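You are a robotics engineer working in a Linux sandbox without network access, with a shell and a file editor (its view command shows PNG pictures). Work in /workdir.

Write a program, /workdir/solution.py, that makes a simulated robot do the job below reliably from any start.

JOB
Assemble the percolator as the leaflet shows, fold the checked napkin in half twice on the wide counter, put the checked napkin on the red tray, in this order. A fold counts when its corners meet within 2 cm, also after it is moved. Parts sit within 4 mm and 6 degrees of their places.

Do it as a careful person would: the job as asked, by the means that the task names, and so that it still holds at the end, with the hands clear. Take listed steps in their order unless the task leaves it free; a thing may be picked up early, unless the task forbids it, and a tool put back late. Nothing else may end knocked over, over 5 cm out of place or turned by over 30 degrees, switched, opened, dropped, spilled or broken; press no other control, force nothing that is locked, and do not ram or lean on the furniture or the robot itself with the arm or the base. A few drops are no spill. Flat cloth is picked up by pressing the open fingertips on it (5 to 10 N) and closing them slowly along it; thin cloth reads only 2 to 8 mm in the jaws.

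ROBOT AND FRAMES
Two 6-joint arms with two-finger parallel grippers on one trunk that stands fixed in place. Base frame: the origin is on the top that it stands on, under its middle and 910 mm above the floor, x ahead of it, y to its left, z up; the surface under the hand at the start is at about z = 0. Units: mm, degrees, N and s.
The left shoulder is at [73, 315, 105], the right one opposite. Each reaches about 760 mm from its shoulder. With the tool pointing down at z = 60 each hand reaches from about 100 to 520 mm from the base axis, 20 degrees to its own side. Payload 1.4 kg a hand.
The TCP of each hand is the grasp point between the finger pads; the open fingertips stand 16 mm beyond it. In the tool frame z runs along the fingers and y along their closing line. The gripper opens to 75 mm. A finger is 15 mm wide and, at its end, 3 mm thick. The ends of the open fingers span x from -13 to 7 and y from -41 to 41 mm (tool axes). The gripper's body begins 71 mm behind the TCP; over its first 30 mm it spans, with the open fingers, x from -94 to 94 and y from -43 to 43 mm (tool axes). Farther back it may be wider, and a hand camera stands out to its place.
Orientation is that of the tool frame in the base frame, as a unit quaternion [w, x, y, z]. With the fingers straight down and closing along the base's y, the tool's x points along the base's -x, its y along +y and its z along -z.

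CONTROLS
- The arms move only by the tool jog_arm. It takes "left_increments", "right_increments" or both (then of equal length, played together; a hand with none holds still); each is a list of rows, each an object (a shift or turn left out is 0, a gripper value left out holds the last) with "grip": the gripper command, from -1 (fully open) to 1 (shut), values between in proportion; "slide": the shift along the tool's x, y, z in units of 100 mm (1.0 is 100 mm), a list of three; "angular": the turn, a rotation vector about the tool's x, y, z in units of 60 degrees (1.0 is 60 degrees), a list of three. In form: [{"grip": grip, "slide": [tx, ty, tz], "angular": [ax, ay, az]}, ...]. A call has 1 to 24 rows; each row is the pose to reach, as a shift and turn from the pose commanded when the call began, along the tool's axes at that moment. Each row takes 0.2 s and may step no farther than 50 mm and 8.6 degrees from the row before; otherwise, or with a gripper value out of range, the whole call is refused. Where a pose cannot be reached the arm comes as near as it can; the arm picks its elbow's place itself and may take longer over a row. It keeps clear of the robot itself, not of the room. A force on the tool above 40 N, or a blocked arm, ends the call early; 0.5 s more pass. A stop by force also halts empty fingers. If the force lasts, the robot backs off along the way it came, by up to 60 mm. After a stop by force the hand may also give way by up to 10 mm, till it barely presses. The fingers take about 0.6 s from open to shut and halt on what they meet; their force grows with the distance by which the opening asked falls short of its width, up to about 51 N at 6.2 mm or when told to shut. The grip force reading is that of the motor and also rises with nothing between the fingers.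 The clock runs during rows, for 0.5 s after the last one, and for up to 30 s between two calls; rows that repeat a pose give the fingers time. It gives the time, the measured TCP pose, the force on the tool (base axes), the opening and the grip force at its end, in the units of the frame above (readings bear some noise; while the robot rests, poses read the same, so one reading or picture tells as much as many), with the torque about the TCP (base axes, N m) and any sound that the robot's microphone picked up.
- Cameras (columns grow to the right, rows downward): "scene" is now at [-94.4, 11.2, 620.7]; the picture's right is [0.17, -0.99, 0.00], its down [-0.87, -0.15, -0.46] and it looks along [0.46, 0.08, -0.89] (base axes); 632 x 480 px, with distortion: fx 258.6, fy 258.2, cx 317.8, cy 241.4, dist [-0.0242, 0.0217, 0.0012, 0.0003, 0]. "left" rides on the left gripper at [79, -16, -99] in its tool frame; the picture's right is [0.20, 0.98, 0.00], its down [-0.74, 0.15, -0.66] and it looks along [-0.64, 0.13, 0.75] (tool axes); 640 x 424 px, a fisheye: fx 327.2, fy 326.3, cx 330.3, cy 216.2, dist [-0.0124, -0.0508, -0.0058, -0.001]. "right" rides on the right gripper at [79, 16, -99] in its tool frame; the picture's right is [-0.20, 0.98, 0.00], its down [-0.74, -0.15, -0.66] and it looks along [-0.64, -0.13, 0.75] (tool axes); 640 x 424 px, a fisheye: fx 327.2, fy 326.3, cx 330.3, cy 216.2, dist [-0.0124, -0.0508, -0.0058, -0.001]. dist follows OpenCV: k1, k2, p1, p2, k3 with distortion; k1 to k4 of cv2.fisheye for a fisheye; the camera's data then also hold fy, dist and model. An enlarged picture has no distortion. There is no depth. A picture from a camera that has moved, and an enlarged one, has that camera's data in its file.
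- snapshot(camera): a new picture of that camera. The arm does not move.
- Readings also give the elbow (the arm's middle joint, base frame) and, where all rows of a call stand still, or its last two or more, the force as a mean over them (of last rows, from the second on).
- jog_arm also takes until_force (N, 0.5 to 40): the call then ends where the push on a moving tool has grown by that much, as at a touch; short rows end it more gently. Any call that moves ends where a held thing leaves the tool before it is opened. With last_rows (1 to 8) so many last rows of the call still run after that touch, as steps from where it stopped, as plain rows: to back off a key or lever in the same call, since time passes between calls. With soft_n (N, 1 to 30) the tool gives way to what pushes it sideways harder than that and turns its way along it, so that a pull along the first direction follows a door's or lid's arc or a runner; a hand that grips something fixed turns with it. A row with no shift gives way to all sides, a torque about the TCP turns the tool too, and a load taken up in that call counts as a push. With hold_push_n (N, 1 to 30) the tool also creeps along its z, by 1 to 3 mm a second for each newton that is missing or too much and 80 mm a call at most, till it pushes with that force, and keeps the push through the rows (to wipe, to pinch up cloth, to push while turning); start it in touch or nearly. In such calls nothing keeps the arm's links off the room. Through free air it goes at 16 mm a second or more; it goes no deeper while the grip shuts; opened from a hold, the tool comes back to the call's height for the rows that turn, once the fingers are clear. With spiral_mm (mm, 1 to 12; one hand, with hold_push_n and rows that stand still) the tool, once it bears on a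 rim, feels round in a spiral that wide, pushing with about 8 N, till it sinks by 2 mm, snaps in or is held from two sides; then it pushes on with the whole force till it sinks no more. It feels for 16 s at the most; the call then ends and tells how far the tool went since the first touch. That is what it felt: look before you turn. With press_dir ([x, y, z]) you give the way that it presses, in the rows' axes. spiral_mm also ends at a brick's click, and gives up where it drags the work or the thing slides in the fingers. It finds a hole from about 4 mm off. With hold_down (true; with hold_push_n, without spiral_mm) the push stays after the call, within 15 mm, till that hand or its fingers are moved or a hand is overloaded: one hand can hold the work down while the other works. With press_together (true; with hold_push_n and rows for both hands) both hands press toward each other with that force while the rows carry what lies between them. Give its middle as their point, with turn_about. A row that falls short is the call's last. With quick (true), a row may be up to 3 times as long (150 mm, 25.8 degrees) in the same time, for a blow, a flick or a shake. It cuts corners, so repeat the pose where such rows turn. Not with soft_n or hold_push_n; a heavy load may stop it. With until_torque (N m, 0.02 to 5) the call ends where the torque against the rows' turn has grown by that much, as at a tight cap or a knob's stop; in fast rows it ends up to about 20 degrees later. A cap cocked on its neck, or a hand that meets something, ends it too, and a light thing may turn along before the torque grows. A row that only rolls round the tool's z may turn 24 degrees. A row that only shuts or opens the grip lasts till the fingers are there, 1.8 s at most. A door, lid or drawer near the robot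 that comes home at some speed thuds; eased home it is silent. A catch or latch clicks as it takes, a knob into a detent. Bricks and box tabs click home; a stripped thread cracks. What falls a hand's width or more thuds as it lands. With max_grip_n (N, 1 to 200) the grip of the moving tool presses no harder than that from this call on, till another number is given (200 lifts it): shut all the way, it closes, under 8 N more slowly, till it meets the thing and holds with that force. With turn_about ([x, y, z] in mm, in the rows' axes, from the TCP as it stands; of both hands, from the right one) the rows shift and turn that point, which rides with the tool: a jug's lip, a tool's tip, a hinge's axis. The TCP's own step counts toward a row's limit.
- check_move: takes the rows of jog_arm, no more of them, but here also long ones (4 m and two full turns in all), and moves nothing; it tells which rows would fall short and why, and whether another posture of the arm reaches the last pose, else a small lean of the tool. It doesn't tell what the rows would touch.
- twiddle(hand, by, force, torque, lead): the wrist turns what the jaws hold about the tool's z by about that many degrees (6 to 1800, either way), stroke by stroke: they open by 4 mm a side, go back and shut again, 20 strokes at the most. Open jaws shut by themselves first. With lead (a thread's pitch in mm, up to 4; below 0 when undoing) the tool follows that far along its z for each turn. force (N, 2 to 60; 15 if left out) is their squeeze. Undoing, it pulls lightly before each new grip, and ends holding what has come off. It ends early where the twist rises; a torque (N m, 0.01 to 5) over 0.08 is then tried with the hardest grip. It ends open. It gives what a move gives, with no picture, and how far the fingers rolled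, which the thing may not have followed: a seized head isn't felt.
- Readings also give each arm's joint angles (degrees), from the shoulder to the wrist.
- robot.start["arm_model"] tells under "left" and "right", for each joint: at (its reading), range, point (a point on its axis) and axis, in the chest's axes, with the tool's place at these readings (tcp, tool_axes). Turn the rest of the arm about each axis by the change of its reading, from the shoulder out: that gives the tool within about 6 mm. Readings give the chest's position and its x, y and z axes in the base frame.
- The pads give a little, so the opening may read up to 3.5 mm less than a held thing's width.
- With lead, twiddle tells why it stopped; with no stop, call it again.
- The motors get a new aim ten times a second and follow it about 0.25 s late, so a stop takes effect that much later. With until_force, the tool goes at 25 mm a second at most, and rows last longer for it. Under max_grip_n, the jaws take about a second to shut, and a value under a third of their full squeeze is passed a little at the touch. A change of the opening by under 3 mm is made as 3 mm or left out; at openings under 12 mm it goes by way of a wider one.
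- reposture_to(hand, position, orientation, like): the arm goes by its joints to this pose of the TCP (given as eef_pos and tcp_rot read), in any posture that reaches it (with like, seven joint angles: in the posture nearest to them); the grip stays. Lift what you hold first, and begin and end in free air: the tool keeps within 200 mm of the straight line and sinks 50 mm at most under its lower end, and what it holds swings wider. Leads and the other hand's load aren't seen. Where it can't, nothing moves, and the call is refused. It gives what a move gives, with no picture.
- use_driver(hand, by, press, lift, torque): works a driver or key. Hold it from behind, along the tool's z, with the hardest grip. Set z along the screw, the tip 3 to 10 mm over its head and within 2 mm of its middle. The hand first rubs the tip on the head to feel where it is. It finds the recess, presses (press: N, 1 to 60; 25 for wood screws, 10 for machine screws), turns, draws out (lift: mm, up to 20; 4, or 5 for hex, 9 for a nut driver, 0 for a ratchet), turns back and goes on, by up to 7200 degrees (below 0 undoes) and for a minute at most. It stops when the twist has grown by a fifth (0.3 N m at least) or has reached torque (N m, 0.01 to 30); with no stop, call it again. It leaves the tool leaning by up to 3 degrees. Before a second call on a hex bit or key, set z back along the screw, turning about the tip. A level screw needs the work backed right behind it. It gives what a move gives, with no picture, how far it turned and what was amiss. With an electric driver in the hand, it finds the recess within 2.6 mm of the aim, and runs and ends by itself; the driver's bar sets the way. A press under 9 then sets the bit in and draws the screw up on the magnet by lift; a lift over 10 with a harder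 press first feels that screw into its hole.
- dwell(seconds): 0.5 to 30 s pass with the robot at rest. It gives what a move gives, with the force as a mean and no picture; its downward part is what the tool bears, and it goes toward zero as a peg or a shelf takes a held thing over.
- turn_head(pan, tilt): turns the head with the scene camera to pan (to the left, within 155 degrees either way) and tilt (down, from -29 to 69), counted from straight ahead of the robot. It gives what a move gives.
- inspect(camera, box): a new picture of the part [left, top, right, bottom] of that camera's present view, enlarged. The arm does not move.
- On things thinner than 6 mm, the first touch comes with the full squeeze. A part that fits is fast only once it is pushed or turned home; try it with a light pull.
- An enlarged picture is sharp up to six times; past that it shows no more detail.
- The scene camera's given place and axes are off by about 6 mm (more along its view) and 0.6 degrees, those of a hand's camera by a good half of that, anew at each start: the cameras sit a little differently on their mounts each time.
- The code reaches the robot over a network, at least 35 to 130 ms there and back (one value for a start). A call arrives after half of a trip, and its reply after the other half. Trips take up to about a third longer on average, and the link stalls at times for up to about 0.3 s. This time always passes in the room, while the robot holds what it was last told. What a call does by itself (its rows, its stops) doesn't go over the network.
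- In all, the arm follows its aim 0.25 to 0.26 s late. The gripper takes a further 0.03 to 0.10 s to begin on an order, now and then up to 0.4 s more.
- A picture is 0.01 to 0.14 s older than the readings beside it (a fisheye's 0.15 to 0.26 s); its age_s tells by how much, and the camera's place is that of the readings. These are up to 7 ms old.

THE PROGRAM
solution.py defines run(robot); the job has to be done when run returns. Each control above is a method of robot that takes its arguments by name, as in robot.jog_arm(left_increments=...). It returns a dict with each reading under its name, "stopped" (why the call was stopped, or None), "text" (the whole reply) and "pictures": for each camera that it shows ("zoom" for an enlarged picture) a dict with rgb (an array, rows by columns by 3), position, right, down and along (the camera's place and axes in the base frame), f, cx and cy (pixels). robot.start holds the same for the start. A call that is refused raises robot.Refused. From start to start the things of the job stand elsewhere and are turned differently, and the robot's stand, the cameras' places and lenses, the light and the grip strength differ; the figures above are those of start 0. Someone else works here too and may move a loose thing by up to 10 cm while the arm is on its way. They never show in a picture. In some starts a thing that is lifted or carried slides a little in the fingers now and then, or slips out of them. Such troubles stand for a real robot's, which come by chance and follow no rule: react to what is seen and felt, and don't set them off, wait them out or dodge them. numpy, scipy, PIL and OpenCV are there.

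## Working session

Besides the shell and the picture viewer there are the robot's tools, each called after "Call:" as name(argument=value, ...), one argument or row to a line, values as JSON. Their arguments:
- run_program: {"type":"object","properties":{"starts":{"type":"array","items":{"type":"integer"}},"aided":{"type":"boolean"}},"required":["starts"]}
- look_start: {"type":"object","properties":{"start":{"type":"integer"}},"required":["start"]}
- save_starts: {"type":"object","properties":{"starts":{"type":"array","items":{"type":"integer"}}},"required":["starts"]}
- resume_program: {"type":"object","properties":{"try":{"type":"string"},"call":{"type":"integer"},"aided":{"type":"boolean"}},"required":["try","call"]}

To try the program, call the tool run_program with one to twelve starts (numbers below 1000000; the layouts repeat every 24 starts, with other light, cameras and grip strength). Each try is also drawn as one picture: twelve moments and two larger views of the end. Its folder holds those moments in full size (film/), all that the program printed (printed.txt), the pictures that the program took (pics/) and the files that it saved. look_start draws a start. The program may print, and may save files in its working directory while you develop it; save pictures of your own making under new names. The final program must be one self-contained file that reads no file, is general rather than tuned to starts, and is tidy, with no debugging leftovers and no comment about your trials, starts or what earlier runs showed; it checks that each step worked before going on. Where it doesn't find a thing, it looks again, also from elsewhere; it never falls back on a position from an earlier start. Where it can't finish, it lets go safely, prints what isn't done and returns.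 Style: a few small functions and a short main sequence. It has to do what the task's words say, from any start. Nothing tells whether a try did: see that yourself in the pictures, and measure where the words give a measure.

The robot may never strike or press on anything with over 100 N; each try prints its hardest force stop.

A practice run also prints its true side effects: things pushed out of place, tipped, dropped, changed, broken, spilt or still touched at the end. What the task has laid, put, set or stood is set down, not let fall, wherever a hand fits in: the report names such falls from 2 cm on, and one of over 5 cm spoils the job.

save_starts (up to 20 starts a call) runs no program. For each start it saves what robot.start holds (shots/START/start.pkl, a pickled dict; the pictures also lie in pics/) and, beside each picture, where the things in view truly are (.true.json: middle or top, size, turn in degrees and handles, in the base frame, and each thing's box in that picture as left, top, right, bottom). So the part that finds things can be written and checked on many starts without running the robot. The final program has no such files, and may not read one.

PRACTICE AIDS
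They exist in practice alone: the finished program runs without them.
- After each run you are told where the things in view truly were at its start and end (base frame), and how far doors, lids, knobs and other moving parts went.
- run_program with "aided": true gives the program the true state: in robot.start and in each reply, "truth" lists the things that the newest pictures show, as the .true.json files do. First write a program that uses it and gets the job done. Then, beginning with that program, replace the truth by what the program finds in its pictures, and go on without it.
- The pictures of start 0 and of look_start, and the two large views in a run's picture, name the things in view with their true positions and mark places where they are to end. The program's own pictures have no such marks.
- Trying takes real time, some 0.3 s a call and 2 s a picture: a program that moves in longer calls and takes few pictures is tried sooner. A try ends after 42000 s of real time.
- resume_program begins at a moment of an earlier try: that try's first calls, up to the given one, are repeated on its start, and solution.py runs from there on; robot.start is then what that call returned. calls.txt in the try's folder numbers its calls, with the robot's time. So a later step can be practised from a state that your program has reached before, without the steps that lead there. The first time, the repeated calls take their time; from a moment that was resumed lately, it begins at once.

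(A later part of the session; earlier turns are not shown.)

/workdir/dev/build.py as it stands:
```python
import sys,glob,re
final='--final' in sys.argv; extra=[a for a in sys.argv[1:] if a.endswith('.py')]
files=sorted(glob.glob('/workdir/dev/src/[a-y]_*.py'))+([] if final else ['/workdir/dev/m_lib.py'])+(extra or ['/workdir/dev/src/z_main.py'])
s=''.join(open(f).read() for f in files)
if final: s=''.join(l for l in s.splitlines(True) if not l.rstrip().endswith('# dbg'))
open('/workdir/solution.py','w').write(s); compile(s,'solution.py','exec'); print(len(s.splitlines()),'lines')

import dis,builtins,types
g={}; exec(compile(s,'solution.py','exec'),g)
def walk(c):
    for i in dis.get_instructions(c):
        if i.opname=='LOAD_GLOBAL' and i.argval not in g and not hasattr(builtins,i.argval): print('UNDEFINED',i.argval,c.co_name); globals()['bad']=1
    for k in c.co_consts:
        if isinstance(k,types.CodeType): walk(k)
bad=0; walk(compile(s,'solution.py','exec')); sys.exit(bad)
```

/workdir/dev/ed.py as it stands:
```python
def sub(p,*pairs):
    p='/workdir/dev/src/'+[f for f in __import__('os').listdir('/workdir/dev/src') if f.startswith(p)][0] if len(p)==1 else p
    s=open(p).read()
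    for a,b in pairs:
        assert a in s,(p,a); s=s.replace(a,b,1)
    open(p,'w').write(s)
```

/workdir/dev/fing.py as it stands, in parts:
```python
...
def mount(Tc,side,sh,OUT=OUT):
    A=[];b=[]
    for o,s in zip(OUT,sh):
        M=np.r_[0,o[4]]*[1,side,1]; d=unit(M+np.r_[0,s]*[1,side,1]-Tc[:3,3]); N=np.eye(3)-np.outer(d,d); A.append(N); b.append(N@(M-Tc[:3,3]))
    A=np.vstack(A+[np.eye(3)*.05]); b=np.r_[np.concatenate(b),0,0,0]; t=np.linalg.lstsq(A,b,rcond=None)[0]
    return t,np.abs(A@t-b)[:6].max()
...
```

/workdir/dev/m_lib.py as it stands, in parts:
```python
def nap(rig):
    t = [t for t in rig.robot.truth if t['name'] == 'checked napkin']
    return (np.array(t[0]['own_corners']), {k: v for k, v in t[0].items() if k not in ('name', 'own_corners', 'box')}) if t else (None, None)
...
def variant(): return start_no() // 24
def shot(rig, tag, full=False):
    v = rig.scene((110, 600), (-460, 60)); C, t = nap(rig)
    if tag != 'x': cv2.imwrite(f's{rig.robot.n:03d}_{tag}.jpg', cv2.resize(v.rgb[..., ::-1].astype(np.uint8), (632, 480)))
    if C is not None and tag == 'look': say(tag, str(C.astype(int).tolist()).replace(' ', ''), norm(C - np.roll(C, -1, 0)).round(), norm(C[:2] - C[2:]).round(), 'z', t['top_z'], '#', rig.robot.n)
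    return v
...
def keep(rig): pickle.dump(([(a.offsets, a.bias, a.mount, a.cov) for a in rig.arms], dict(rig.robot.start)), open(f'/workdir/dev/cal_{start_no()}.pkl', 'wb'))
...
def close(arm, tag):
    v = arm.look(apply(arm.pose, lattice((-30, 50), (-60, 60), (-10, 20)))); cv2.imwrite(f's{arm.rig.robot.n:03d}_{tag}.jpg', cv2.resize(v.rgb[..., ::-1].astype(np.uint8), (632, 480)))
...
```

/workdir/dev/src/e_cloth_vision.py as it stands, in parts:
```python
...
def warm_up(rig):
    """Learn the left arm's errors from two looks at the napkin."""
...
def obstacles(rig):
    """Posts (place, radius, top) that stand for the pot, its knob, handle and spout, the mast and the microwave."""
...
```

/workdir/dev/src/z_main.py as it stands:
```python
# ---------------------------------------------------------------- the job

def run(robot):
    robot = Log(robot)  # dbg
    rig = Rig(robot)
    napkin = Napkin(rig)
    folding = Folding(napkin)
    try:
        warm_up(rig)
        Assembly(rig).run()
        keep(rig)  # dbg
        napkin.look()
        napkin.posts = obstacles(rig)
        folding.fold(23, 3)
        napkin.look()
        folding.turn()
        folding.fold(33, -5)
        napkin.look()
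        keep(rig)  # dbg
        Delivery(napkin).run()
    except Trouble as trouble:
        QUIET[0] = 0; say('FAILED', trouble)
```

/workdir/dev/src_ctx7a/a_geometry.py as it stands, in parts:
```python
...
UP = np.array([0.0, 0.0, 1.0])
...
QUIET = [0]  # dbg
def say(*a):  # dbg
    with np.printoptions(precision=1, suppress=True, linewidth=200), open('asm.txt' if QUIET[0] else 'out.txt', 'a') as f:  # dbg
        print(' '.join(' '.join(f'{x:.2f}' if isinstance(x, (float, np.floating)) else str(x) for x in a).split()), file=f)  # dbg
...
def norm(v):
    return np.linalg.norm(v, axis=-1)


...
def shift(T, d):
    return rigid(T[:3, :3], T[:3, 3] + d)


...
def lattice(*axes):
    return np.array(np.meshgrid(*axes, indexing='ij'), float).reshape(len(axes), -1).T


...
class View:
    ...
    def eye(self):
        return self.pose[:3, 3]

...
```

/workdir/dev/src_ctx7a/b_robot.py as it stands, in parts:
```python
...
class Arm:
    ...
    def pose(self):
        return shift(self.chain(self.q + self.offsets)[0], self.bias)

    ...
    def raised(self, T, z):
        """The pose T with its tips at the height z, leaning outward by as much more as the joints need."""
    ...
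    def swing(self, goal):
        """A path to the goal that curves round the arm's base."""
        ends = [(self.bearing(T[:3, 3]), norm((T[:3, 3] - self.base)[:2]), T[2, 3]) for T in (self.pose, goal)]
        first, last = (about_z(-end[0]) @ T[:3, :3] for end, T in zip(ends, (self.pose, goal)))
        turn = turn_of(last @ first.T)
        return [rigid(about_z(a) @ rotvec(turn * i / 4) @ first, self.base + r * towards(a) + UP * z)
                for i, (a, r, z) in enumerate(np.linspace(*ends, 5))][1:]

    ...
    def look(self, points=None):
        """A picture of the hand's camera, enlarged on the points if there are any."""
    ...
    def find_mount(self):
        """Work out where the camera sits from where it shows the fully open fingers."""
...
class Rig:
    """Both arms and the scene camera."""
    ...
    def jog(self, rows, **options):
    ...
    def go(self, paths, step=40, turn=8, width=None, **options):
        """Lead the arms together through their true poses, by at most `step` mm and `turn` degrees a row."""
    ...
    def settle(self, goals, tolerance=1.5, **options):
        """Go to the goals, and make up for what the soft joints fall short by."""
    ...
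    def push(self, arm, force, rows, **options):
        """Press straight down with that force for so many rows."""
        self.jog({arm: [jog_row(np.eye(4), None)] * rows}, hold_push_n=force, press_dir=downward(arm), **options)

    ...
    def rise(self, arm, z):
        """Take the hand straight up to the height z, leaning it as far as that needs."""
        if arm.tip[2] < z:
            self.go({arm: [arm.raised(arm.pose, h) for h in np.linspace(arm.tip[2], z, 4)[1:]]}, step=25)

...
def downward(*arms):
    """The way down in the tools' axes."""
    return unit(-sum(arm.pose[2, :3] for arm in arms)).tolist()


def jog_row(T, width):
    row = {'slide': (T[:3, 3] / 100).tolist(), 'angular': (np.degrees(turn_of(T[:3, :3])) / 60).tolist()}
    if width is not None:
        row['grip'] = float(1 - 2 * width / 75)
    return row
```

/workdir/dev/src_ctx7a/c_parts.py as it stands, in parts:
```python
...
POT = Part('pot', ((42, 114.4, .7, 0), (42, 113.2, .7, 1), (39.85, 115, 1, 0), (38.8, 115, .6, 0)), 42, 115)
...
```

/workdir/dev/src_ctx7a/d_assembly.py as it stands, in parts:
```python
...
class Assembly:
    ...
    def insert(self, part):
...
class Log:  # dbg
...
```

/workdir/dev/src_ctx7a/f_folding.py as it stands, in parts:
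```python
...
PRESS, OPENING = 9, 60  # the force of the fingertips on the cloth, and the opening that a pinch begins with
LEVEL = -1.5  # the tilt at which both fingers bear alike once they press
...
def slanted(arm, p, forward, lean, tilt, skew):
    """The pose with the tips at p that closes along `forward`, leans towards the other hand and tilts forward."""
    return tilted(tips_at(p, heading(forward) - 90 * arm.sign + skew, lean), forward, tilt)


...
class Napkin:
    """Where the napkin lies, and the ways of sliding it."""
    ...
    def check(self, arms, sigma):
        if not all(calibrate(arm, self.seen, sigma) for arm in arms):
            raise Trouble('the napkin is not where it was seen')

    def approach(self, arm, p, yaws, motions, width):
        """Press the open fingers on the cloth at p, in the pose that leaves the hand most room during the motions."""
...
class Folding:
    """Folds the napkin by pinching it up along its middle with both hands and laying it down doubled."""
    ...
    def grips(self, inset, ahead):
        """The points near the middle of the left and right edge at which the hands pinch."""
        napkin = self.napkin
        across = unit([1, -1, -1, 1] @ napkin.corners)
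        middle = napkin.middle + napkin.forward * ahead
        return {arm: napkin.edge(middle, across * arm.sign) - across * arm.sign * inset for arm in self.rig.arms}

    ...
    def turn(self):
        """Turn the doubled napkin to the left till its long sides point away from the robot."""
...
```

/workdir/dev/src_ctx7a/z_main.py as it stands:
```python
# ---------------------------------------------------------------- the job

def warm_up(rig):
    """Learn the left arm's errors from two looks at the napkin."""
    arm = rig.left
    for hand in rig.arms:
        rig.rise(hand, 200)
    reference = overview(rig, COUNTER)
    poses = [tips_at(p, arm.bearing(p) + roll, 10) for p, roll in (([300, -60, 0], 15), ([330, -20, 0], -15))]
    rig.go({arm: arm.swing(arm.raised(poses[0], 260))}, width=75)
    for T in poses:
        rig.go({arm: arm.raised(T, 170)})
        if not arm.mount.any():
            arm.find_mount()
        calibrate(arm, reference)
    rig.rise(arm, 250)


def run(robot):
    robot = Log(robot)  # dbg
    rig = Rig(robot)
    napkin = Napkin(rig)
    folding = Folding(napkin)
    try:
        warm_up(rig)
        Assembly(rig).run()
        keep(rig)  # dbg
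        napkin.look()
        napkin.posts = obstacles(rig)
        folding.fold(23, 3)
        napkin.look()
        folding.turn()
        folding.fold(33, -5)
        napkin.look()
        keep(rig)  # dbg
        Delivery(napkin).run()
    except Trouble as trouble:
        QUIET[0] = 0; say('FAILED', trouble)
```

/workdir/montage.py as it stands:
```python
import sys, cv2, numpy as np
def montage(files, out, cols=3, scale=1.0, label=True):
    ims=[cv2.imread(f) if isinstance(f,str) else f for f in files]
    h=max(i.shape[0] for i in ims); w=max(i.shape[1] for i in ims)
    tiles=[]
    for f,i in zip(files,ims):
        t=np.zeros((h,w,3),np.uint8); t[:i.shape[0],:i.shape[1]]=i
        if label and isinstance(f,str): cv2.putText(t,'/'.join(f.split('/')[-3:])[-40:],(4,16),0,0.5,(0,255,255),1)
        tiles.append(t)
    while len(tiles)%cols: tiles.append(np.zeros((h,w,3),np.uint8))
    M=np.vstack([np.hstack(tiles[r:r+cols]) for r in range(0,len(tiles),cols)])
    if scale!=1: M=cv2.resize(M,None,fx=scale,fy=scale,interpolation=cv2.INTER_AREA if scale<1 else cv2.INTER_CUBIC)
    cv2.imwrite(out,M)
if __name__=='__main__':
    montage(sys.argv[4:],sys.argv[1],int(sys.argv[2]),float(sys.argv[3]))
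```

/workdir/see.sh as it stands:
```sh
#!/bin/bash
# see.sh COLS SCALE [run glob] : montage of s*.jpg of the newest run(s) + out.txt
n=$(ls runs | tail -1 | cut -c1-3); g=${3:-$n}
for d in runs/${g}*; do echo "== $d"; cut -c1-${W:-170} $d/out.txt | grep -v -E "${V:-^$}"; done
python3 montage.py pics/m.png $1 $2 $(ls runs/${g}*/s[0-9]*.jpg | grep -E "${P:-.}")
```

```bash
cd /workdir && python3 - <<'E'
import sys; sys.path.insert(0,'dev')
from ed import sub
sub('e',("fits = match > 0.45 and np.mean((seen.cloth == reference.cloth)[known]) > 0.95","fits = match > 0.8 or match > 0.45 and np.mean((seen.cloth == reference.cloth)[known]) > 0.91"))
sub('f',("ON_CLOTH = lattice(range(-30, 46, 5), [LEVEL], range(-24, 25, 12))","ON_CLOTH = lattice(range(-30, 46, 5), [LEVEL], [0])"),
("def fold(self, inset, ahead):","def fold(self, inset, ahead, stretch):"),
("        rig.go({arm: shift(T, UP * 35) for arm, T in low.items()}, step=15)\n",
 "        apart = {arm: np.cross(UP, forward) * arm.sign * stretch / 2 for arm in grips}\n        grips = {arm: p + apart[arm] for arm, p in grips.items()}\n        rig.go({arm: shift(T, UP * 35 + apart[arm]) for arm, T in low.items()}, step=15)\n"),
("        shot(rig, 'up')  # dbg\n","        shot(rig, 'up'); say('spread', norm(rig.left.tip - rig.right.tip) - 2 * half + stretch)  # dbg\n"),
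("def slide(self, arm, p, motions):","def slide(self, arm, p, motions, yaws=np.arange(0, 360, 15)):"),
("self.approach(arm, p, np.arange(0, 360, 15), [np.eye(4), *motions[::-3]], 75)","self.approach(arm, p, yaws, [np.eye(4), *motions[::-3]], 75)"),
("12, 5, hold_push_n=PRESS,","12, 5, hold_push_n=14,"),
("for f in np.linspace(0.1, 1, 10)])","for f in np.linspace(0.1, 1, 10)], np.array([0, 180]) - angle + 90)"),
)
E
cat > dev/m_k2.py <<'E'
def setup(robot):
    global LID
    rig = Rig(Log(robot)); warm_up(rig); napkin = Napkin(rig); napkin.look()
    LID, keepit = POT, LID; napkin.posts = obstacles(rig); LID = keepit
    return rig, napkin
def run(robot):
    rig, napkin = setup(robot); F = Folding(napkin); t = [12, 24][variant() % 2]
    try:
        F.fold(23, 3, t); napkin.look(); F.turn(); keep(rig); F.fold(33, -5, t); napkin.look(); keep(rig)
    except Trouble as t: say('FAILED', t)
E
python3 dev/build.py dev/m_k2.py
```

```text
1340 lines
```

Call:
run_program(
  starts=[3,12,17,29,42,34],
  aided=true,
)

```text
start 3: the program ran to its end; ended at 174 s after 96 calls; force stops 0; side effects: none; picture: runs/051_start3/film.png
truly, at the start (base frame, mm): percolator middle [441.0, 120.0, 58.0], turned -131.0 degrees; pump stem middle [281.0, 349.0, 56.0], turned -178.0 degrees; coil spring middle [343.0, 408.0, 12.0], turned -178.0 degrees; coffee strainer middle [407.0, 349.0, 22.0], turned -178.0 degrees; spreader disc middle [402.0, 480.0, 10.0], turned -178.0 degrees; percolator lid middle [278.0, 467.0, 24.0], turned -178.0 degrees; checked napkin middle [392.0, -166.0, 0.0], its own corners [[164.0, -63.0, 1.0], [288.0, -384.0, 1.0], [609.0, -266.0, 1.0], [486.0, 54.0, 1.0]], 100% lying open; wide counter top [400.0, 70.0, 0.0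], turned -90.0 degrees; red tray top [339.0, 412.0, 4.0], turned -178.0 degrees; red tray middle [339.0, 412.0, 6.0], turned -178.0 degrees; microwave door middle [481.0, -493.0, 144.0], turned to 0.0 degrees (shut 0.0, open 100.0); microwave time dial middle [236.0, -468.0, 149.0], turned to 0.0 degrees (shut 0.0, open 330.0); microwave stop button middle [258.0, -477.0, 47.0], slid to -0.0 (shut 0.0, open 2.0); microwave start button middle [214.0, -477.0, 47.0], slid to -0.0 (shut 0.0, open 2.0); orange t-shirt middle [195.0, 794.0, 2.0], its own corners (two of the hem, then the upper outer ends) [[362.0, 1025.0, 2.0], [29.0, 1025.0, 2.0], [-57.0, 679.0, 3.0], [447.0, 679.0, 3.0]], the middle of its top edge [195.0, 591.0, 2.0], 100% lying open; microwave turntable middle [472.0, -663.0, 49.0], turned to 0.0 degrees (shut 0.0, open 90.0)
truly, at the end (base frame, mm): percolator middle [441.0, 120.0, 58.0], turned -131.0 degrees; pump stem middle [281.0, 349.0, 56.0], turned -178.0 degrees; coil spring middle [343.0, 408.0, 12.0], turned -178.0 degrees; coffee strainer middle [407.0, 349.0, 22.0], turned -178.0 degrees; spreader disc middle [402.0, 480.0, 10.0], turned -178.0 degrees; percolator lid middle [278.0, 467.0, 24.0], turned -178.0 degrees; checked napkin middle [316.0, -208.0, 2.0], its own corners [[238.0, -32.0, 1.0], [507.0, -236.0, 1.0], [491.0, -237.0, 2.0], [204.0, -60.0, 1.0]], 54% lying open; wide counter top [400.0, 70.0, 0.0], turned -90.0 degrees; red tray top [339.0, 412.0, 4.0], turned -178.0 degrees; microwave time dial middle [236.0, -468.0, 149.0], turned to 0.0 degrees (shut 0.0, open 330.0); microwave door middle [481.0, -493.0, 144.0], turned to 0.0 degrees (shut 0.0, open 100.0); microwave stop button middle [258.0, -477.0, 47.0],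 slid to -0.0 (shut 0.0, open 2.0); microwave start button middle [214.0, -477.0, 47.0], slid to -0.0 (shut 0.0, open 2.0); red tray middle [339.0, 412.0, 6.0], turned -178.0 degrees; glass dish middle [425.0, -678.0, 296.0], turned 180.0 degrees
truly, parts that move: microwave door turns from 0 (shut) to 100 (open) degrees: 0 at the start, 0 to 0 on the way, 0 at the end; microwave time dial turns from 0 (shut) to 330 (open) degrees: 0 at the start, 0 to 0 on the way, 0 at the end; microwave stop button slides from 0 (shut) to 2 (open) mm: -0 at the start, -0 to -0 on the way, -0 at the end; microwave start button slides from 0 (shut) to 2 (open) mm: -0 at the start, -0 to -0 on the way, -0 at the end; microwave turntable turns from 0 (shut) to 90 (open) degrees: 0 at the start, 0 to 0 on the way, 0 at the end; toaster cancel button slides from 0 (shut) to 2 (open) mm: -0 at the start, -0 to -0 on the way, -0 at the end; toaster browning dial turns from 0 (shut) to 250 (open) degrees: 100 at the start, 100 to 100 on the way, 100 at the end

start 12: the program ran to its end; ended at 49 s after 30 calls; force stops 0; side effects: gingham napkin is still touched; picture: runs/051_start12/film.png
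truly, at the start (base frame, mm): percolator middle [433.0, 56.0, 58.0], turned -111.0 degrees; pump stem middle [369.0, 349.0, 56.0], turned -7.0 degrees; coil spring middle [298.0, 301.0, 12.0], turned -7.0 degrees; coffee strainer middle [244.0, 371.0, 22.0], turned -7.0 degrees; spreader disc middle [228.0, 240.0, 10.0], turned -7.0 degrees; percolator lid middle [352.0, 232.0, 24.0], turned -7.0 degrees; checked napkin middle [359.0, -247.0, 0.0], its own corners [[177.0, -76.0, 1.0], [191.0, -419.0, 1.0], [532.0, -411.0, 1.0], [518.0, -68.0, 1.0]], 100% lying open; wide counter top [400.0, -30.0, 0.0], turned -90.0 degrees; red tray top [302.0, 297.0, 4.0], turned -7.0 degrees; red tray middle [302.0, 297.0, 6.0], turned -7.0 degrees; microwave door middle [481.0, -593.0, 144.0], turned to 0.0 degrees (shut 0.0, open 100.0); microwave time dial middle [236.0, -568.0, 149.0], turned to 0.0 degrees (shut 0.0, open 330.0); microwave stop button middle [258.0, -577.0, 47.0], slid to -0.0 (shut 0.0, open 2.0); microwave start button middle [214.0, -577.0, 47.0], slid to -0.0 (shut 0.0, open 2.0); splint basket middle [630.0, 580.0, 43.0], turned -180.0 degrees; percolator leaflet middle [723.0, 89.0, 133.0], turned -81.0 degrees
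truly, at the end (base frame, mm): percolator middle [433.0, 56.0, 58.0], turned -111.0 degrees; pump stem middle [369.0, 349.0, 56.0], turned -7.0 degrees; coil spring middle [298.0, 301.0, 12.0], turned -7.0 degrees; coffee strainer middle [244.0, 371.0, 22.0], turned -7.0 degrees; spreader disc middle [228.0, 240.0, 10.0], turned -7.0 degrees; percolator lid middle [352.0, 232.0, 24.0], turned -7.0 degrees; checked napkin middle [359.0, -256.0, 1.0], its own corners [[172.0, -102.0, 1.0], [228.0, -439.0, 1.0], [520.0, -415.0, 1.0], [500.0, -72.0, 1.0]], 95% lying open; wide counter top [400.0, -30.0, 0.0], turned -90.0 degrees; red tray top [302.0, 297.0, 4.0], turned -7.0 degrees; microwave stop button middle [258.0, -577.0, 47.0], slid to -0.0 (shut 0.0, open 2.0); microwave start button middle [214.0, -577.0, 47.0], slid to -0.0 (shut 0.0, open 2.0); microwave time dial middle [236.0, -568.0, 149.0], turned to 0.0 degrees (shut 0.0, open 330.0); microwave door middle [481.0, -593.0, 144.0], turned to 0.0 degrees (shut 0.0, open 100.0); microwave turntable middle [472.0, -763.0, 49.0], turned to 0.0 degrees (shut 0.0, open 90.0); red tray middle [302.0, 297.0, 6.0], turned -7.0 degrees; percolator leaflet middle [723.0, 89.0, 133.0], turned -81.0 degrees
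truly, parts that move: microwave door turns from 0 (shut) to 100 (open) degrees: 0 at the start, 0 to 0 on the way, 0 at the end; microwave time dial turns from 0 (shut) to 330 (open) degrees: 0 at the start, 0 to 0 on the way, 0 at the end; microwave stop button slides from 0 (shut) to 2 (open) mm: -0 at the start, -0 to -0 on the way, -0 at the end; microwave start button slides from 0 (shut) to 2 (open) mm: -0 at the start, -0 to -0 on the way, -0 at the end; microwave turntable turns from 0 (shut) to 90 (open) degrees: 0 at the start, 0 to 0 on the way, 0 at the end

start 17: the program ran to its end; ended at 158 s after 96 calls; force stops 0; side effects: none; picture: runs/051_start17/film.png
truly, at the start (base frame, mm): percolator middle [354.0, 130.0, 58.0], turned -171.0 degrees; pump stem middle [406.0, 272.0, 56.0], turned -91.0 degrees; coil spring middle [351.0, 337.0, 12.0], turned -91.0 degrees; coffee strainer middle [414.0, 398.0, 22.0], turned -91.0 degrees; spreader disc middle [282.0, 400.0, 10.0], turned -91.0 degrees; percolator lid middle [288.0, 276.0, 24.0], turned -91.0 degrees; checked napkin middle [415.0, -180.0, 0.0], its own corners [[209.0, -39.0, 1.0], [275.0, -375.0, 1.0], [612.0, -316.0, 1.0], [545.0, 21.0, 1.0]], 100% lying open; wide counter top [400.0, 70.0, 0.0], turned -90.0 degrees; red tray top [347.0, 333.0, 4.0], turned -91.0 degrees; red tray middle [347.0, 333.0, 6.0], turned -91.0 degrees; microwave door middle [481.0, -493.0, 144.0], turned to 0.0 degrees (shut 0.0, open 100.0); microwave time dial middle [236.0, -468.0, 149.0], turned to 0.0 degrees (shut 0.0, open 330.0); microwave stop button middle [258.0, -477.0, 47.0], slid to -0.0 (shut 0.0, open 2.0); microwave start button middle [214.0, -477.0,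 47.0], slid to -0.0 (shut 0.0, open 2.0); percolator leaflet middle [708.0, 161.0, 133.0], turned -84.0 degrees; microwave turntable middle [472.0, -663.0, 49.0], turned to 0.0 degrees (shut 0.0, open 90.0)
truly, at the end (base frame, mm): percolator middle [354.0, 130.0, 58.0], turned -171.0 degrees; pump stem middle [406.0, 272.0, 56.0], turned -91.0 degrees; coil spring middle [351.0, 337.0, 12.0], turned -91.0 degrees; coffee strainer middle [414.0, 398.0, 22.0], turned -91.0 degrees; spreader disc middle [282.0, 400.0, 10.0], turned -91.0 degrees; percolator lid middle [288.0, 276.0, 24.0], turned -91.0 degrees; checked napkin middle [324.0, -204.0, 3.0], its own corners [[224.0, -48.0, 1.0], [505.0, -230.0, 1.0], [504.0, -203.0, 1.0], [210.0, -67.0, 2.0]], 48% lying open; wide counter top [400.0, 70.0, 0.0], turned -90.0 degrees; red tray top [347.0, 333.0, 4.0], turned -91.0 degrees; microwave time dial middle [236.0, -468.0, 149.0], turned to 0.0 degrees (shut 0.0, open 330.0); microwave door middle [481.0, -493.0, 144.0], turned to 0.0 degrees (shut 0.0, open 100.0); red tray middle [347.0, 333.0, 6.0], turned -91.0 degrees; microwave stop button middle [258.0, -477.0, 47.0], slid to -0.0 (shut 0.0, open 2.0); microwave start button middle [214.0, -477.0, 47.0], slid to -0.0 (shut 0.0, open 2.0); glass dish middle [425.0, -678.0, 296.0], turned 180.0 degrees
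truly, parts that move: microwave door turns from 0 (shut) to 100 (open) degrees: 0 at the start, 0 to 0 on the way, 0 at the end; microwave time dial turns from 0 (shut) to 330 (open) degrees: 0 at the start, 0 to 0 on the way, 0 at the end; microwave stop button slides from 0 (shut) to 2 (open) mm: -0 at the start, -0 to -0 on the way, -0 at the end; microwave start button slides from 0 (shut) to 2 (open) mm: -0 at the start, -0 to -0 on the way, -0 at the end; microwave turntable turns from 0 (shut) to 90 (open) degrees: 0 at the start, 0 to 0 on the way, 0 at the end; toaster cancel button slides from 0 (shut) to 2 (open) mm: -0 at the start, -0 to -0 on the way, -0 at the end; toaster browning dial turns from 0 (shut) to 250 (open) degrees: 100 at the start, 100 to 100 on the way, 100 at the end

start 29: the program ran to its end; ended at 167 s after 102 calls; force stops 0; side effects: none; picture: runs/051_start29/film.png
truly, at the start (base frame, mm): percolator middle [386.0, 98.0, 58.0], turned -168.0 degrees; pump stem middle [278.0, 461.0, 56.0], turned 86.0 degrees; coil spring middle [329.0, 393.0, 12.0], turned 86.0 degrees; coffee strainer middle [263.0, 336.0, 22.0], turned 86.0 degrees; spreader disc middle [394.0, 326.0, 10.0], turned 86.0 degrees; percolator lid middle [395.0, 450.0, 24.0], turned 86.0 degrees; checked napkin middle [353.0, -197.0, 0.0], its own corners [[136.0, -73.0, 1.0], [228.0, -403.0, 1.0], [560.0, -318.0, 1.0], [468.0, 12.0, 1.0]], 100% lying open; wide counter top [400.0, 70.0, 0.0], turned -90.0 degrees; red tray top [333.0, 397.0, 4.0], turned 86.0 degrees; red tray middle [333.0, 397.0, 6.0], turned 86.0 degrees; microwave door middle [481.0, -493.0, 144.0], turned to 0.0 degrees (shut 0.0, open 100.0); microwave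 time dial middle [236.0, -468.0, 149.0], turned to 0.0 degrees (shut 0.0, open 330.0); microwave stop button middle [258.0, -477.0, 47.0], slid to -0.0 (shut 0.0, open 2.0); orange t-shirt middle [195.0, 794.0, 2.0], its own corners (two of the hem, then the upper outer ends) [[362.0, 1025.0, 2.0], [29.0, 1025.0, 2.0], [-57.0, 679.0, 3.0], [447.0, 679.0, 3.0]], the middle of its top edge [195.0, 591.0, 2.0], 100% lying open; microwave start button middle [214.0, -477.0, 47.0], slid to -0.0 (shut 0.0, open 2.0); microwave turntable middle [472.0, -663.0, 49.0], turned to 0.0 degrees (shut 0.0, open 90.0)
truly, at the end (base frame, mm): percolator middle [386.0, 98.0, 58.0], turned -168.0 degrees; pump stem middle [278.0, 461.0, 56.0], turned 86.0 degrees; coil spring middle [329.0, 393.0, 12.0], turned 86.0 degrees; coffee strainer middle [263.0, 336.0, 22.0], turned 86.0 degrees; spreader disc middle [394.0, 326.0, 10.0], turned 86.0 degrees; percolator lid middle [395.0, 450.0, 24.0], turned 86.0 degrees; checked napkin middle [325.0, -220.0, 2.0], its own corners [[198.0, -69.0, 1.0], [508.0, -201.0, 1.0], [511.0, -248.0, 1.0], [220.0, -81.0, 2.0]], 52% lying open; wide counter top [400.0, 70.0, 0.0], turned -90.0 degrees; red tray top [333.0, 397.0, 4.0], turned 86.0 degrees; microwave time dial middle [236.0, -468.0, 149.0], turned to 0.0 degrees (shut 0.0, open 330.0); microwave door middle [481.0, -493.0, 144.0], turned to 0.0 degrees (shut 0.0, open 100.0); microwave stop button middle [258.0, -477.0, 47.0], slid to -0.0 (shut 0.0, open 2.0); red tray middle [333.0, 397.0, 6.0], turned 86.0 degrees; microwave start button middle [214.0, -477.0, 47.0], slid to -0.0 (shut 0.0, open 2.0); glass dish middle [425.0, -678.0, 296.0], turned 180.0 degrees
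truly, parts that move: microwave door turns from 0 (shut) to 100 (open) degrees: 0 at the start, 0 to 0 on the way, 0 at the end; microwave time dial turns from 0 (shut) to 330 (open) degrees: 0 at the start, 0 to 0 on the way, 0 at the end; microwave stop button slides from 0 (shut) to 2 (open) mm: -0 at the start, -0 to -0 on the way, -0 at the end; microwave start button slides from 0 (shut) to 2 (open) mm: -0 at the start, -0 to -0 on the way, -0 at the end; microwave turntable turns from 0 (shut) to 90 (open) degrees: 0 at the start, 0 to 0 on the way, 0 at the end; toaster cancel button slides from 0 (shut) to 2 (open) mm: -0 at the start, -0 to -0 on the way, -0 at the end; toaster browning dial turns from 0 (shut) to 250 (open) degrees: 100 at the start, 100 to 100 on the way, 100 at the end

start 42: the program ran to its end; ended at 176 s after 100 calls; force stops 0; side effects: none; picture: runs/051_start42/film.png
truly, at the start (base frame, mm): percolator middle [439.0, 66.0, 58.0], turned 9.0 degrees; pump stem middle [260.0, 223.0, 56.0], turned -161.0 degrees; coil spring middle [303.0, 296.0, 12.0], turned -161.0 degrees; coffee strainer middle [381.0, 257.0, 22.0], turned -161.0 degrees; spreader disc middle [339.0, 382.0, 10.0], turned -161.0 degrees; percolator lid middle [224.0, 335.0, 24.0], turned -161.0 degrees; checked napkin middle [376.0, -256.0, 0.0], its own corners [[175.0, -107.0, 1.0], [229.0, -446.0, 1.0], [568.0, -398.0, 1.0], [513.0, -60.0, 1.0]], 100% lying open; wide counter top [400.0, 20.0, 0.0], turned -90.0 degrees; red tray top [297.0, 299.0, 4.0], turned -161.0 degrees; red tray middle [297.0, 299.0, 6.0], turned -161.0 degrees; microwave door middle [481.0, -543.0, 144.0], turned to 0.0 degrees (shut 0.0, open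 100.0); microwave time dial middle [236.0, -518.0, 149.0], turned to 0.0 degrees (shut 0.0, open 330.0); microwave stop button middle [258.0, -527.0, 47.0], slid to -0.0 (shut 0.0, open 2.0); percolator leaflet middle [680.0, 210.0, 133.0], turned -99.0 degrees; microwave start button middle [214.0, -527.0, 47.0], slid to -0.0 (shut 0.0, open 2.0); splint basket middle [630.0, 630.0, 43.0], turned -180.0 degrees
truly, at the end (base frame, mm): percolator middle [439.0, 66.0, 58.0], turned 9.0 degrees; pump stem middle [260.0, 223.0, 56.0], turned -161.0 degrees; coil spring middle [303.0, 296.0, 12.0], turned -161.0 degrees; coffee strainer middle [381.0, 257.0, 22.0], turned -161.0 degrees; spreader disc middle [339.0, 382.0, 10.0], turned -161.0 degrees; percolator lid middle [224.0, 335.0, 24.0], turned -161.0 degrees; checked napkin middle [311.0, -244.0, 3.0], its own corners [[142.0, -153.0, 1.0], [480.0, -186.0, 1.0], [492.0, -191.0, 1.0], [160.0, -146.0, 2.0]], 49% lying open; wide counter top [400.0, 20.0, 0.0], turned -90.0 degrees; red tray top [297.0, 299.0, 4.0], turned -161.0 degrees; microwave time dial middle [236.0, -518.0, 149.0], turned to 0.0 degrees (shut 0.0, open 330.0); red tray middle [297.0, 299.0, 6.0], turned -161.0 degrees; microwave door middle [481.0, -543.0, 144.0], turned to 0.0 degrees (shut 0.0, open 100.0); microwave stop button middle [258.0, -527.0, 47.0], slid to -0.0 (shut 0.0, open 2.0); microwave start button middle [214.0, -527.0, 47.0], slid to -0.0 (shut 0.0, open 2.0)
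truly, parts that move: microwave door turns from 0 (shut) to 100 (open) degrees: 0 at the start, 0 to 0 on the way, 0 at the end; microwave time dial turns from 0 (shut) to 330 (open) degrees: 0 at the start, 0 to 0 on the way, 0 at the end; microwave stop button slides from 0 (shut) to 2 (open) mm: -0 at the start, -0 to -0 on the way, -0 at the end; microwave start button slides from 0 (shut) to 2 (open) mm: -0 at the start, -0 to -0 on the way, -0 at the end; microwave turntable turns from 0 (shut) to 90 (open) degrees: 0 at the start, 0 to 0 on the way, 0 at the end; toaster cancel button slides from 0 (shut) to 2 (open) mm: -0 at the start, -0 to -0 on the way, -0 at the end; toaster browning dial turns from 0 (shut) to 250 (open) degrees: 100 at the start, 100 to 100 on the way, 100 at the end

start 34: the program ran to its end; ended at 174 s after 95 calls; force stops 0; side effects: none; picture: runs/051_start34/film.png
truly, at the start (base frame, mm): percolator middle [355.0, 202.0, 58.0], turned 6.0 degrees; pump stem middle [195.0, 376.0, 56.0], turned 176.0 degrees; coil spring middle [263.0, 428.0, 12.0], turned 176.0 degrees; coffee strainer middle [320.0, 362.0, 22.0], turned 176.0 degrees; spreader disc middle [329.0, 494.0, 10.0], turned 176.0 degrees; percolator lid middle [205.0, 494.0, 24.0], turned 176.0 degrees; checked napkin middle [373.0, -142.0, 0.0], its own corners [[209.0, 47.0, 1.0], [188.0, -295.0, 1.0], [529.0, -323.0, 1.0], [550.0, 19.0, 1.0]], 100% lying open; wide counter top [400.0, 120.0, 0.0], turned -90.0 degrees; red tray top [259.0, 432.0, 4.0], turned 176.0 degrees; microwave door middle [481.0, -443.0, 144.0], turned to 0.0 degrees (shut 0.0, open 100.0); microwave stop button middle [258.0, -427.0, 47.0], slid to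 -0.0 (shut 0.0, open 2.0); red tray middle [259.0, 432.0, 6.0], turned 176.0 degrees; microwave start button middle [214.0, -427.0, 47.0], slid to -0.0 (shut 0.0, open 2.0); orange t-shirt middle [195.0, 844.0, 2.0], its own corners (two of the hem, then the upper outer ends) [[362.0, 1075.0, 2.0], [29.0, 1075.0, 2.0], [-57.0, 729.0, 3.0], [447.0, 729.0, 3.0]], the middle of its top edge [195.0, 641.0, 2.0], 100% lying open; microwave turntable middle [472.0, -614.0, 49.0], turned to 0.0 degrees (shut 0.0, open 90.0); toaster cancel button middle [-10.0, -445.0, 38.0], slid to -0.0 (shut 0.0, open 2.0)
truly, at the end (base frame, mm): percolator middle [355.0, 202.0, 58.0], turned 6.0 degrees; pump stem middle [195.0, 376.0, 56.0], turned 176.0 degrees; coil spring middle [263.0, 428.0, 12.0], turned 176.0 degrees; coffee strainer middle [320.0, 362.0, 22.0], turned 176.0 degrees; spreader disc middle [329.0, 494.0, 10.0], turned 176.0 degrees; percolator lid middle [205.0, 494.0, 24.0], turned 176.0 degrees; checked napkin middle [327.0, -189.0, 2.0], its own corners [[258.0, -4.0, 1.0], [500.0, -244.0, 1.0], [500.0, -257.0, 1.0], [266.0, -21.0, 2.0]], 52% lying open; wide counter top [400.0, 120.0, 0.0], turned -90.0 degrees; red tray top [259.0, 432.0, 4.0], turned 176.0 degrees; microwave time dial middle [236.0, -418.0, 149.0], turned to 0.0 degrees (shut 0.0, open 330.0); microwave door middle [481.0, -443.0, 144.0], turned to 0.0 degrees (shut 0.0, open 100.0); glass dish middle [425.0, -628.0, 296.0], turned 180.0 degrees; microwave stop button middle [258.0, -427.0, 47.0], slid to -0.0 (shut 0.0, open 2.0); microwave start button middle [214.0, -427.0, 47.0], slid to -0.0 (shut 0.0, open 2.0); percolator leaflet middle [606.0, 335.0, 133.0], turned -104.0 degrees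; red tray middle [259.0, 432.0, 6.0], turned 176.0 degrees
truly, parts that move: microwave door turns from 0 (shut) to 100 (open) degrees: 0 at the start, 0 to 0 on the way, 0 at the end; microwave stop button slides from 0 (shut) to 2 (open) mm: -0 at the start, -0 to -0 on the way, -0 at the end; microwave start button slides from 0 (shut) to 2 (open) mm: -0 at the start, -0 to -0 on the way, -0 at the end; microwave turntable turns from 0 (shut) to 90 (open) degrees: 0 at the start, 0 to 0 on the way, 0 at the end; toaster cancel button slides from 0 (shut) to 2 (open) mm: -0 at the start, -0 to -0 on the way, -0 at the end; microwave time dial turns from 0 (shut) to 330 (open) degrees: 0 at the start, 0 to 0 on the way, 0 at the end; toaster browning dial turns from 0 (shut) to 250 (open) degrees: 100 at the start, 100 to 100 on the way, 100 at the end; toaster lever slides from 0 (shut) to 76 (open) mm: -0 at the start, -0 to -0 on the way, -0 at the end
```

```bash
cd /workdir && cat > sh.py <<'E'
# sh.py RUN SCALE : per start, hang and result pictures of each fold
import sys,glob,os
fs=[]
for d in sorted(glob.glob(f'runs/{sys.argv[1]}_*')):
    a=sorted(f for f in glob.glob(d+'/s[0-9]*.jpg') if '_up' in f or '_look' in f); r=[]
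    for i,f in enumerate(a):
        if '_up' in f: r+=[a[i-1]]*(len(r)>0)+a[i:i+2]
    fs+=(r+[a[-1]]*5)[:5]
os.system(f'python3 montage.py pics/m.png 5 {sys.argv[2]} '+' '.join(fs))
E
V='^(mount|approach|turn)' ./see.sh 5 0.3; python3 sh.py 051 0.42
```

```text
== runs/051_start12
look [ 344. -233.] 2 [332. 335.] gaps z 3 # 13
stances [ 5. -1.5 0. ] [ 0. -1.5 0. ] 16.65
NOTE None ['left hand out of reach, approached as far as the arm can: row 1 (row 1: joint 4 at its end (1 is at the shoulder); short by 7.0 mm and 0.0 degrees)']
pinch 0.00 1.90
NOTE stopped in row 3 (left hand): the held thing left the tool; the commanded pose is now the measured one []
FAILED stopped in row 3 (left hand): the held thing left the tool; the commanded pose is now the measured one
== runs/051_start17
look [ 401. -186.] 10 [341. 345.] gaps z 3 # 13
stances [ 5. -1.5 0. ] [-5. -1.5 0. ] 2.61
pinch 1.60 2.00
feed [ 45. 49. -19. -22.]
spread 8.44
look [ 341. -178.] 3 [153. 337.] gaps 25 19 [[17,7],[-22,10]] z 28 # 41
look [ 330. -198.] -42 [334. 157.] gaps 24 19 [[-8,17],[-8,-23]] z 28 # 52
look [ 326. -206.] -38 [334. 158.] gaps 24 20 [[-9,18],[-7,-23]] z 28 # 63
look [ 325. -208.] -37 [335. 158.] gaps 25 19 [[-8,18],[-8,-24]] z 28 # 74
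look [ 323. -207.] -36 [332. 160.] gaps 24 24 [[-13,20],[-7,-23]] z 28 # 85
look [ 320. -207.] -31 [327. 159.] gaps 24 27 [[-15,23],[-2,-23]] z 28 # 96
FAILED the napkin does not turn
== runs/051_start29
look [ 348. -197.] 15 [346. 342.] gaps z 3 # 13
stances [ 5. -1.5 0. ] [-10. -1.5 0. ] 17.64
pinch 2.00 2.00
feed [ 32. 36. -26. -13.]
spread 17.92
look [ 343. -186.] 3 [168. 337.] gaps 23 48 [[-43,-21],[-2,-23]] z 26 # 41
look [ 332. -208.] -36 [333. 169.] gaps 23 47 [[21,-42],[23,-3]] z 21 # 52
look [ 330. -212.] -32 [335. 169.] gaps 23 47 [[21,-43],[23,-2]] z 21 # 63
look [ 329. -212.] -29 [336. 170.] gaps 24 46 [[21,-41],[24,-2]] z 22 # 76
look [ 329. -214.] -27 [339. 164.] gaps 24 47 [[20,-43],[24,-2]] z 22 # 89
look [ 325. -214.] -22 [338. 165.] gaps 25 47 [[21,-42],[25,-3]] z 22 # 102
FAILED the napkin does not turn
== runs/051_start3
look [ 395. -165.] 20 [346. 338.] gaps z 3 # 13
stances [ 0. -1.5 0. ] [ 0. -1.5 0. ] 30.77
pinch 1.80 4.20
feed [ 23. 42. -20. -29.]
spread 12.26
look [ 351. -187.] 1 [176. 337.] gaps 43 17 [[-13,11],[-42,12]] z 15 # 41
look [ 342. -203.] 44 [173. 338.] gaps 44 17 [[-13,11],[-42,12]] z 15 # 52
look [ 337. -207.] -45 [339. 174.] gaps 44 17 [[-11,-13],[-13,-42]] z 15 # 63
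look [ 335. -207.] -42 [339. 173.] gaps 44 16 [[-11,-11],[-12,-42]] z 15 # 74
look [ 332. -207.] -38 [339. 175.] gaps 44 17 [[-12,-12],[-12,-42]] z 15 # 85
look [ 330. -208.] -35 [338. 174.] gaps 44 16 [[-12,-10],[-11,-43]] z 15 # 96
FAILED the napkin does not turn
== runs/051_start34
look [ 362. -122.] -4 [333. 339.] gaps z 3 # 13
stances [10. -1.5 0. ] [-10. -1.5 0. ] 8.68
pinch 1.90 5.00
feed [ 34. 24. -18. -16.]
spread 11.42
look [ 341. -154.] 5 [160. 337.] gaps 14 18 [[-13,-12],[-4,-14]] z 17 # 40
look [ 330. -168.] 36 [165. 332.] gaps 14 17 [[-12,-12],[-4,-13]] z 17 # 51
look [ 328. -171.] 37 [166. 331.] gaps 15 17 [[-12,-12],[-4,-14]] z 17 # 62
look [ 326. -173.] 38 [165. 332.] gaps 15 17 [[-13,-12],[-5,-13]] z 16 # 73
look [ 322. -173.] 44 [165. 330.] gaps 16 16 [[-12,-11],[-5,-15]] z 16 # 84
look [ 319. -175.] -45 [330. 167.] gaps 19 13 [[9,-9],[18,-6]] z 16 # 95
FAILED the napkin does not turn
== runs/051_start42
look [ 384. -252.] 8 [342. 341.] gaps z 3 # 13
stances [10. -1.5 0. ] [-15. -1.5 0. ] 15.68
pinch 5.30 5.10
feed [ 32. 30. -14. -25.]
spread 7.30
look [ 334. -212.] 4 [150. 342.] gaps 22 13 [[-4,-13],[13,-18]] z 32 # 41
look [ 325. -241.] -25 [341. 149.] gaps 22 14 [[13,-3],[19,12]] z 31 # 54
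look [ 324. -246.] -21 [339. 145.] gaps 22 13 [[13,-2],[17,13]] z 31 # 67
look [ 322. -246.] -15 [338. 143.] gaps 20 13 [[12,-3],[17,11]] z 30 # 78
look [ 320. -248.] -14 [339. 144.] gaps 20 13 [[13,-3],[17,11]] z 30 # 89
look [ 322. -245.] -10 [339. 144.] gaps 19 13 [[13,-3],[16,10]] z 30 # 100
FAILED the napkin does not turn
```

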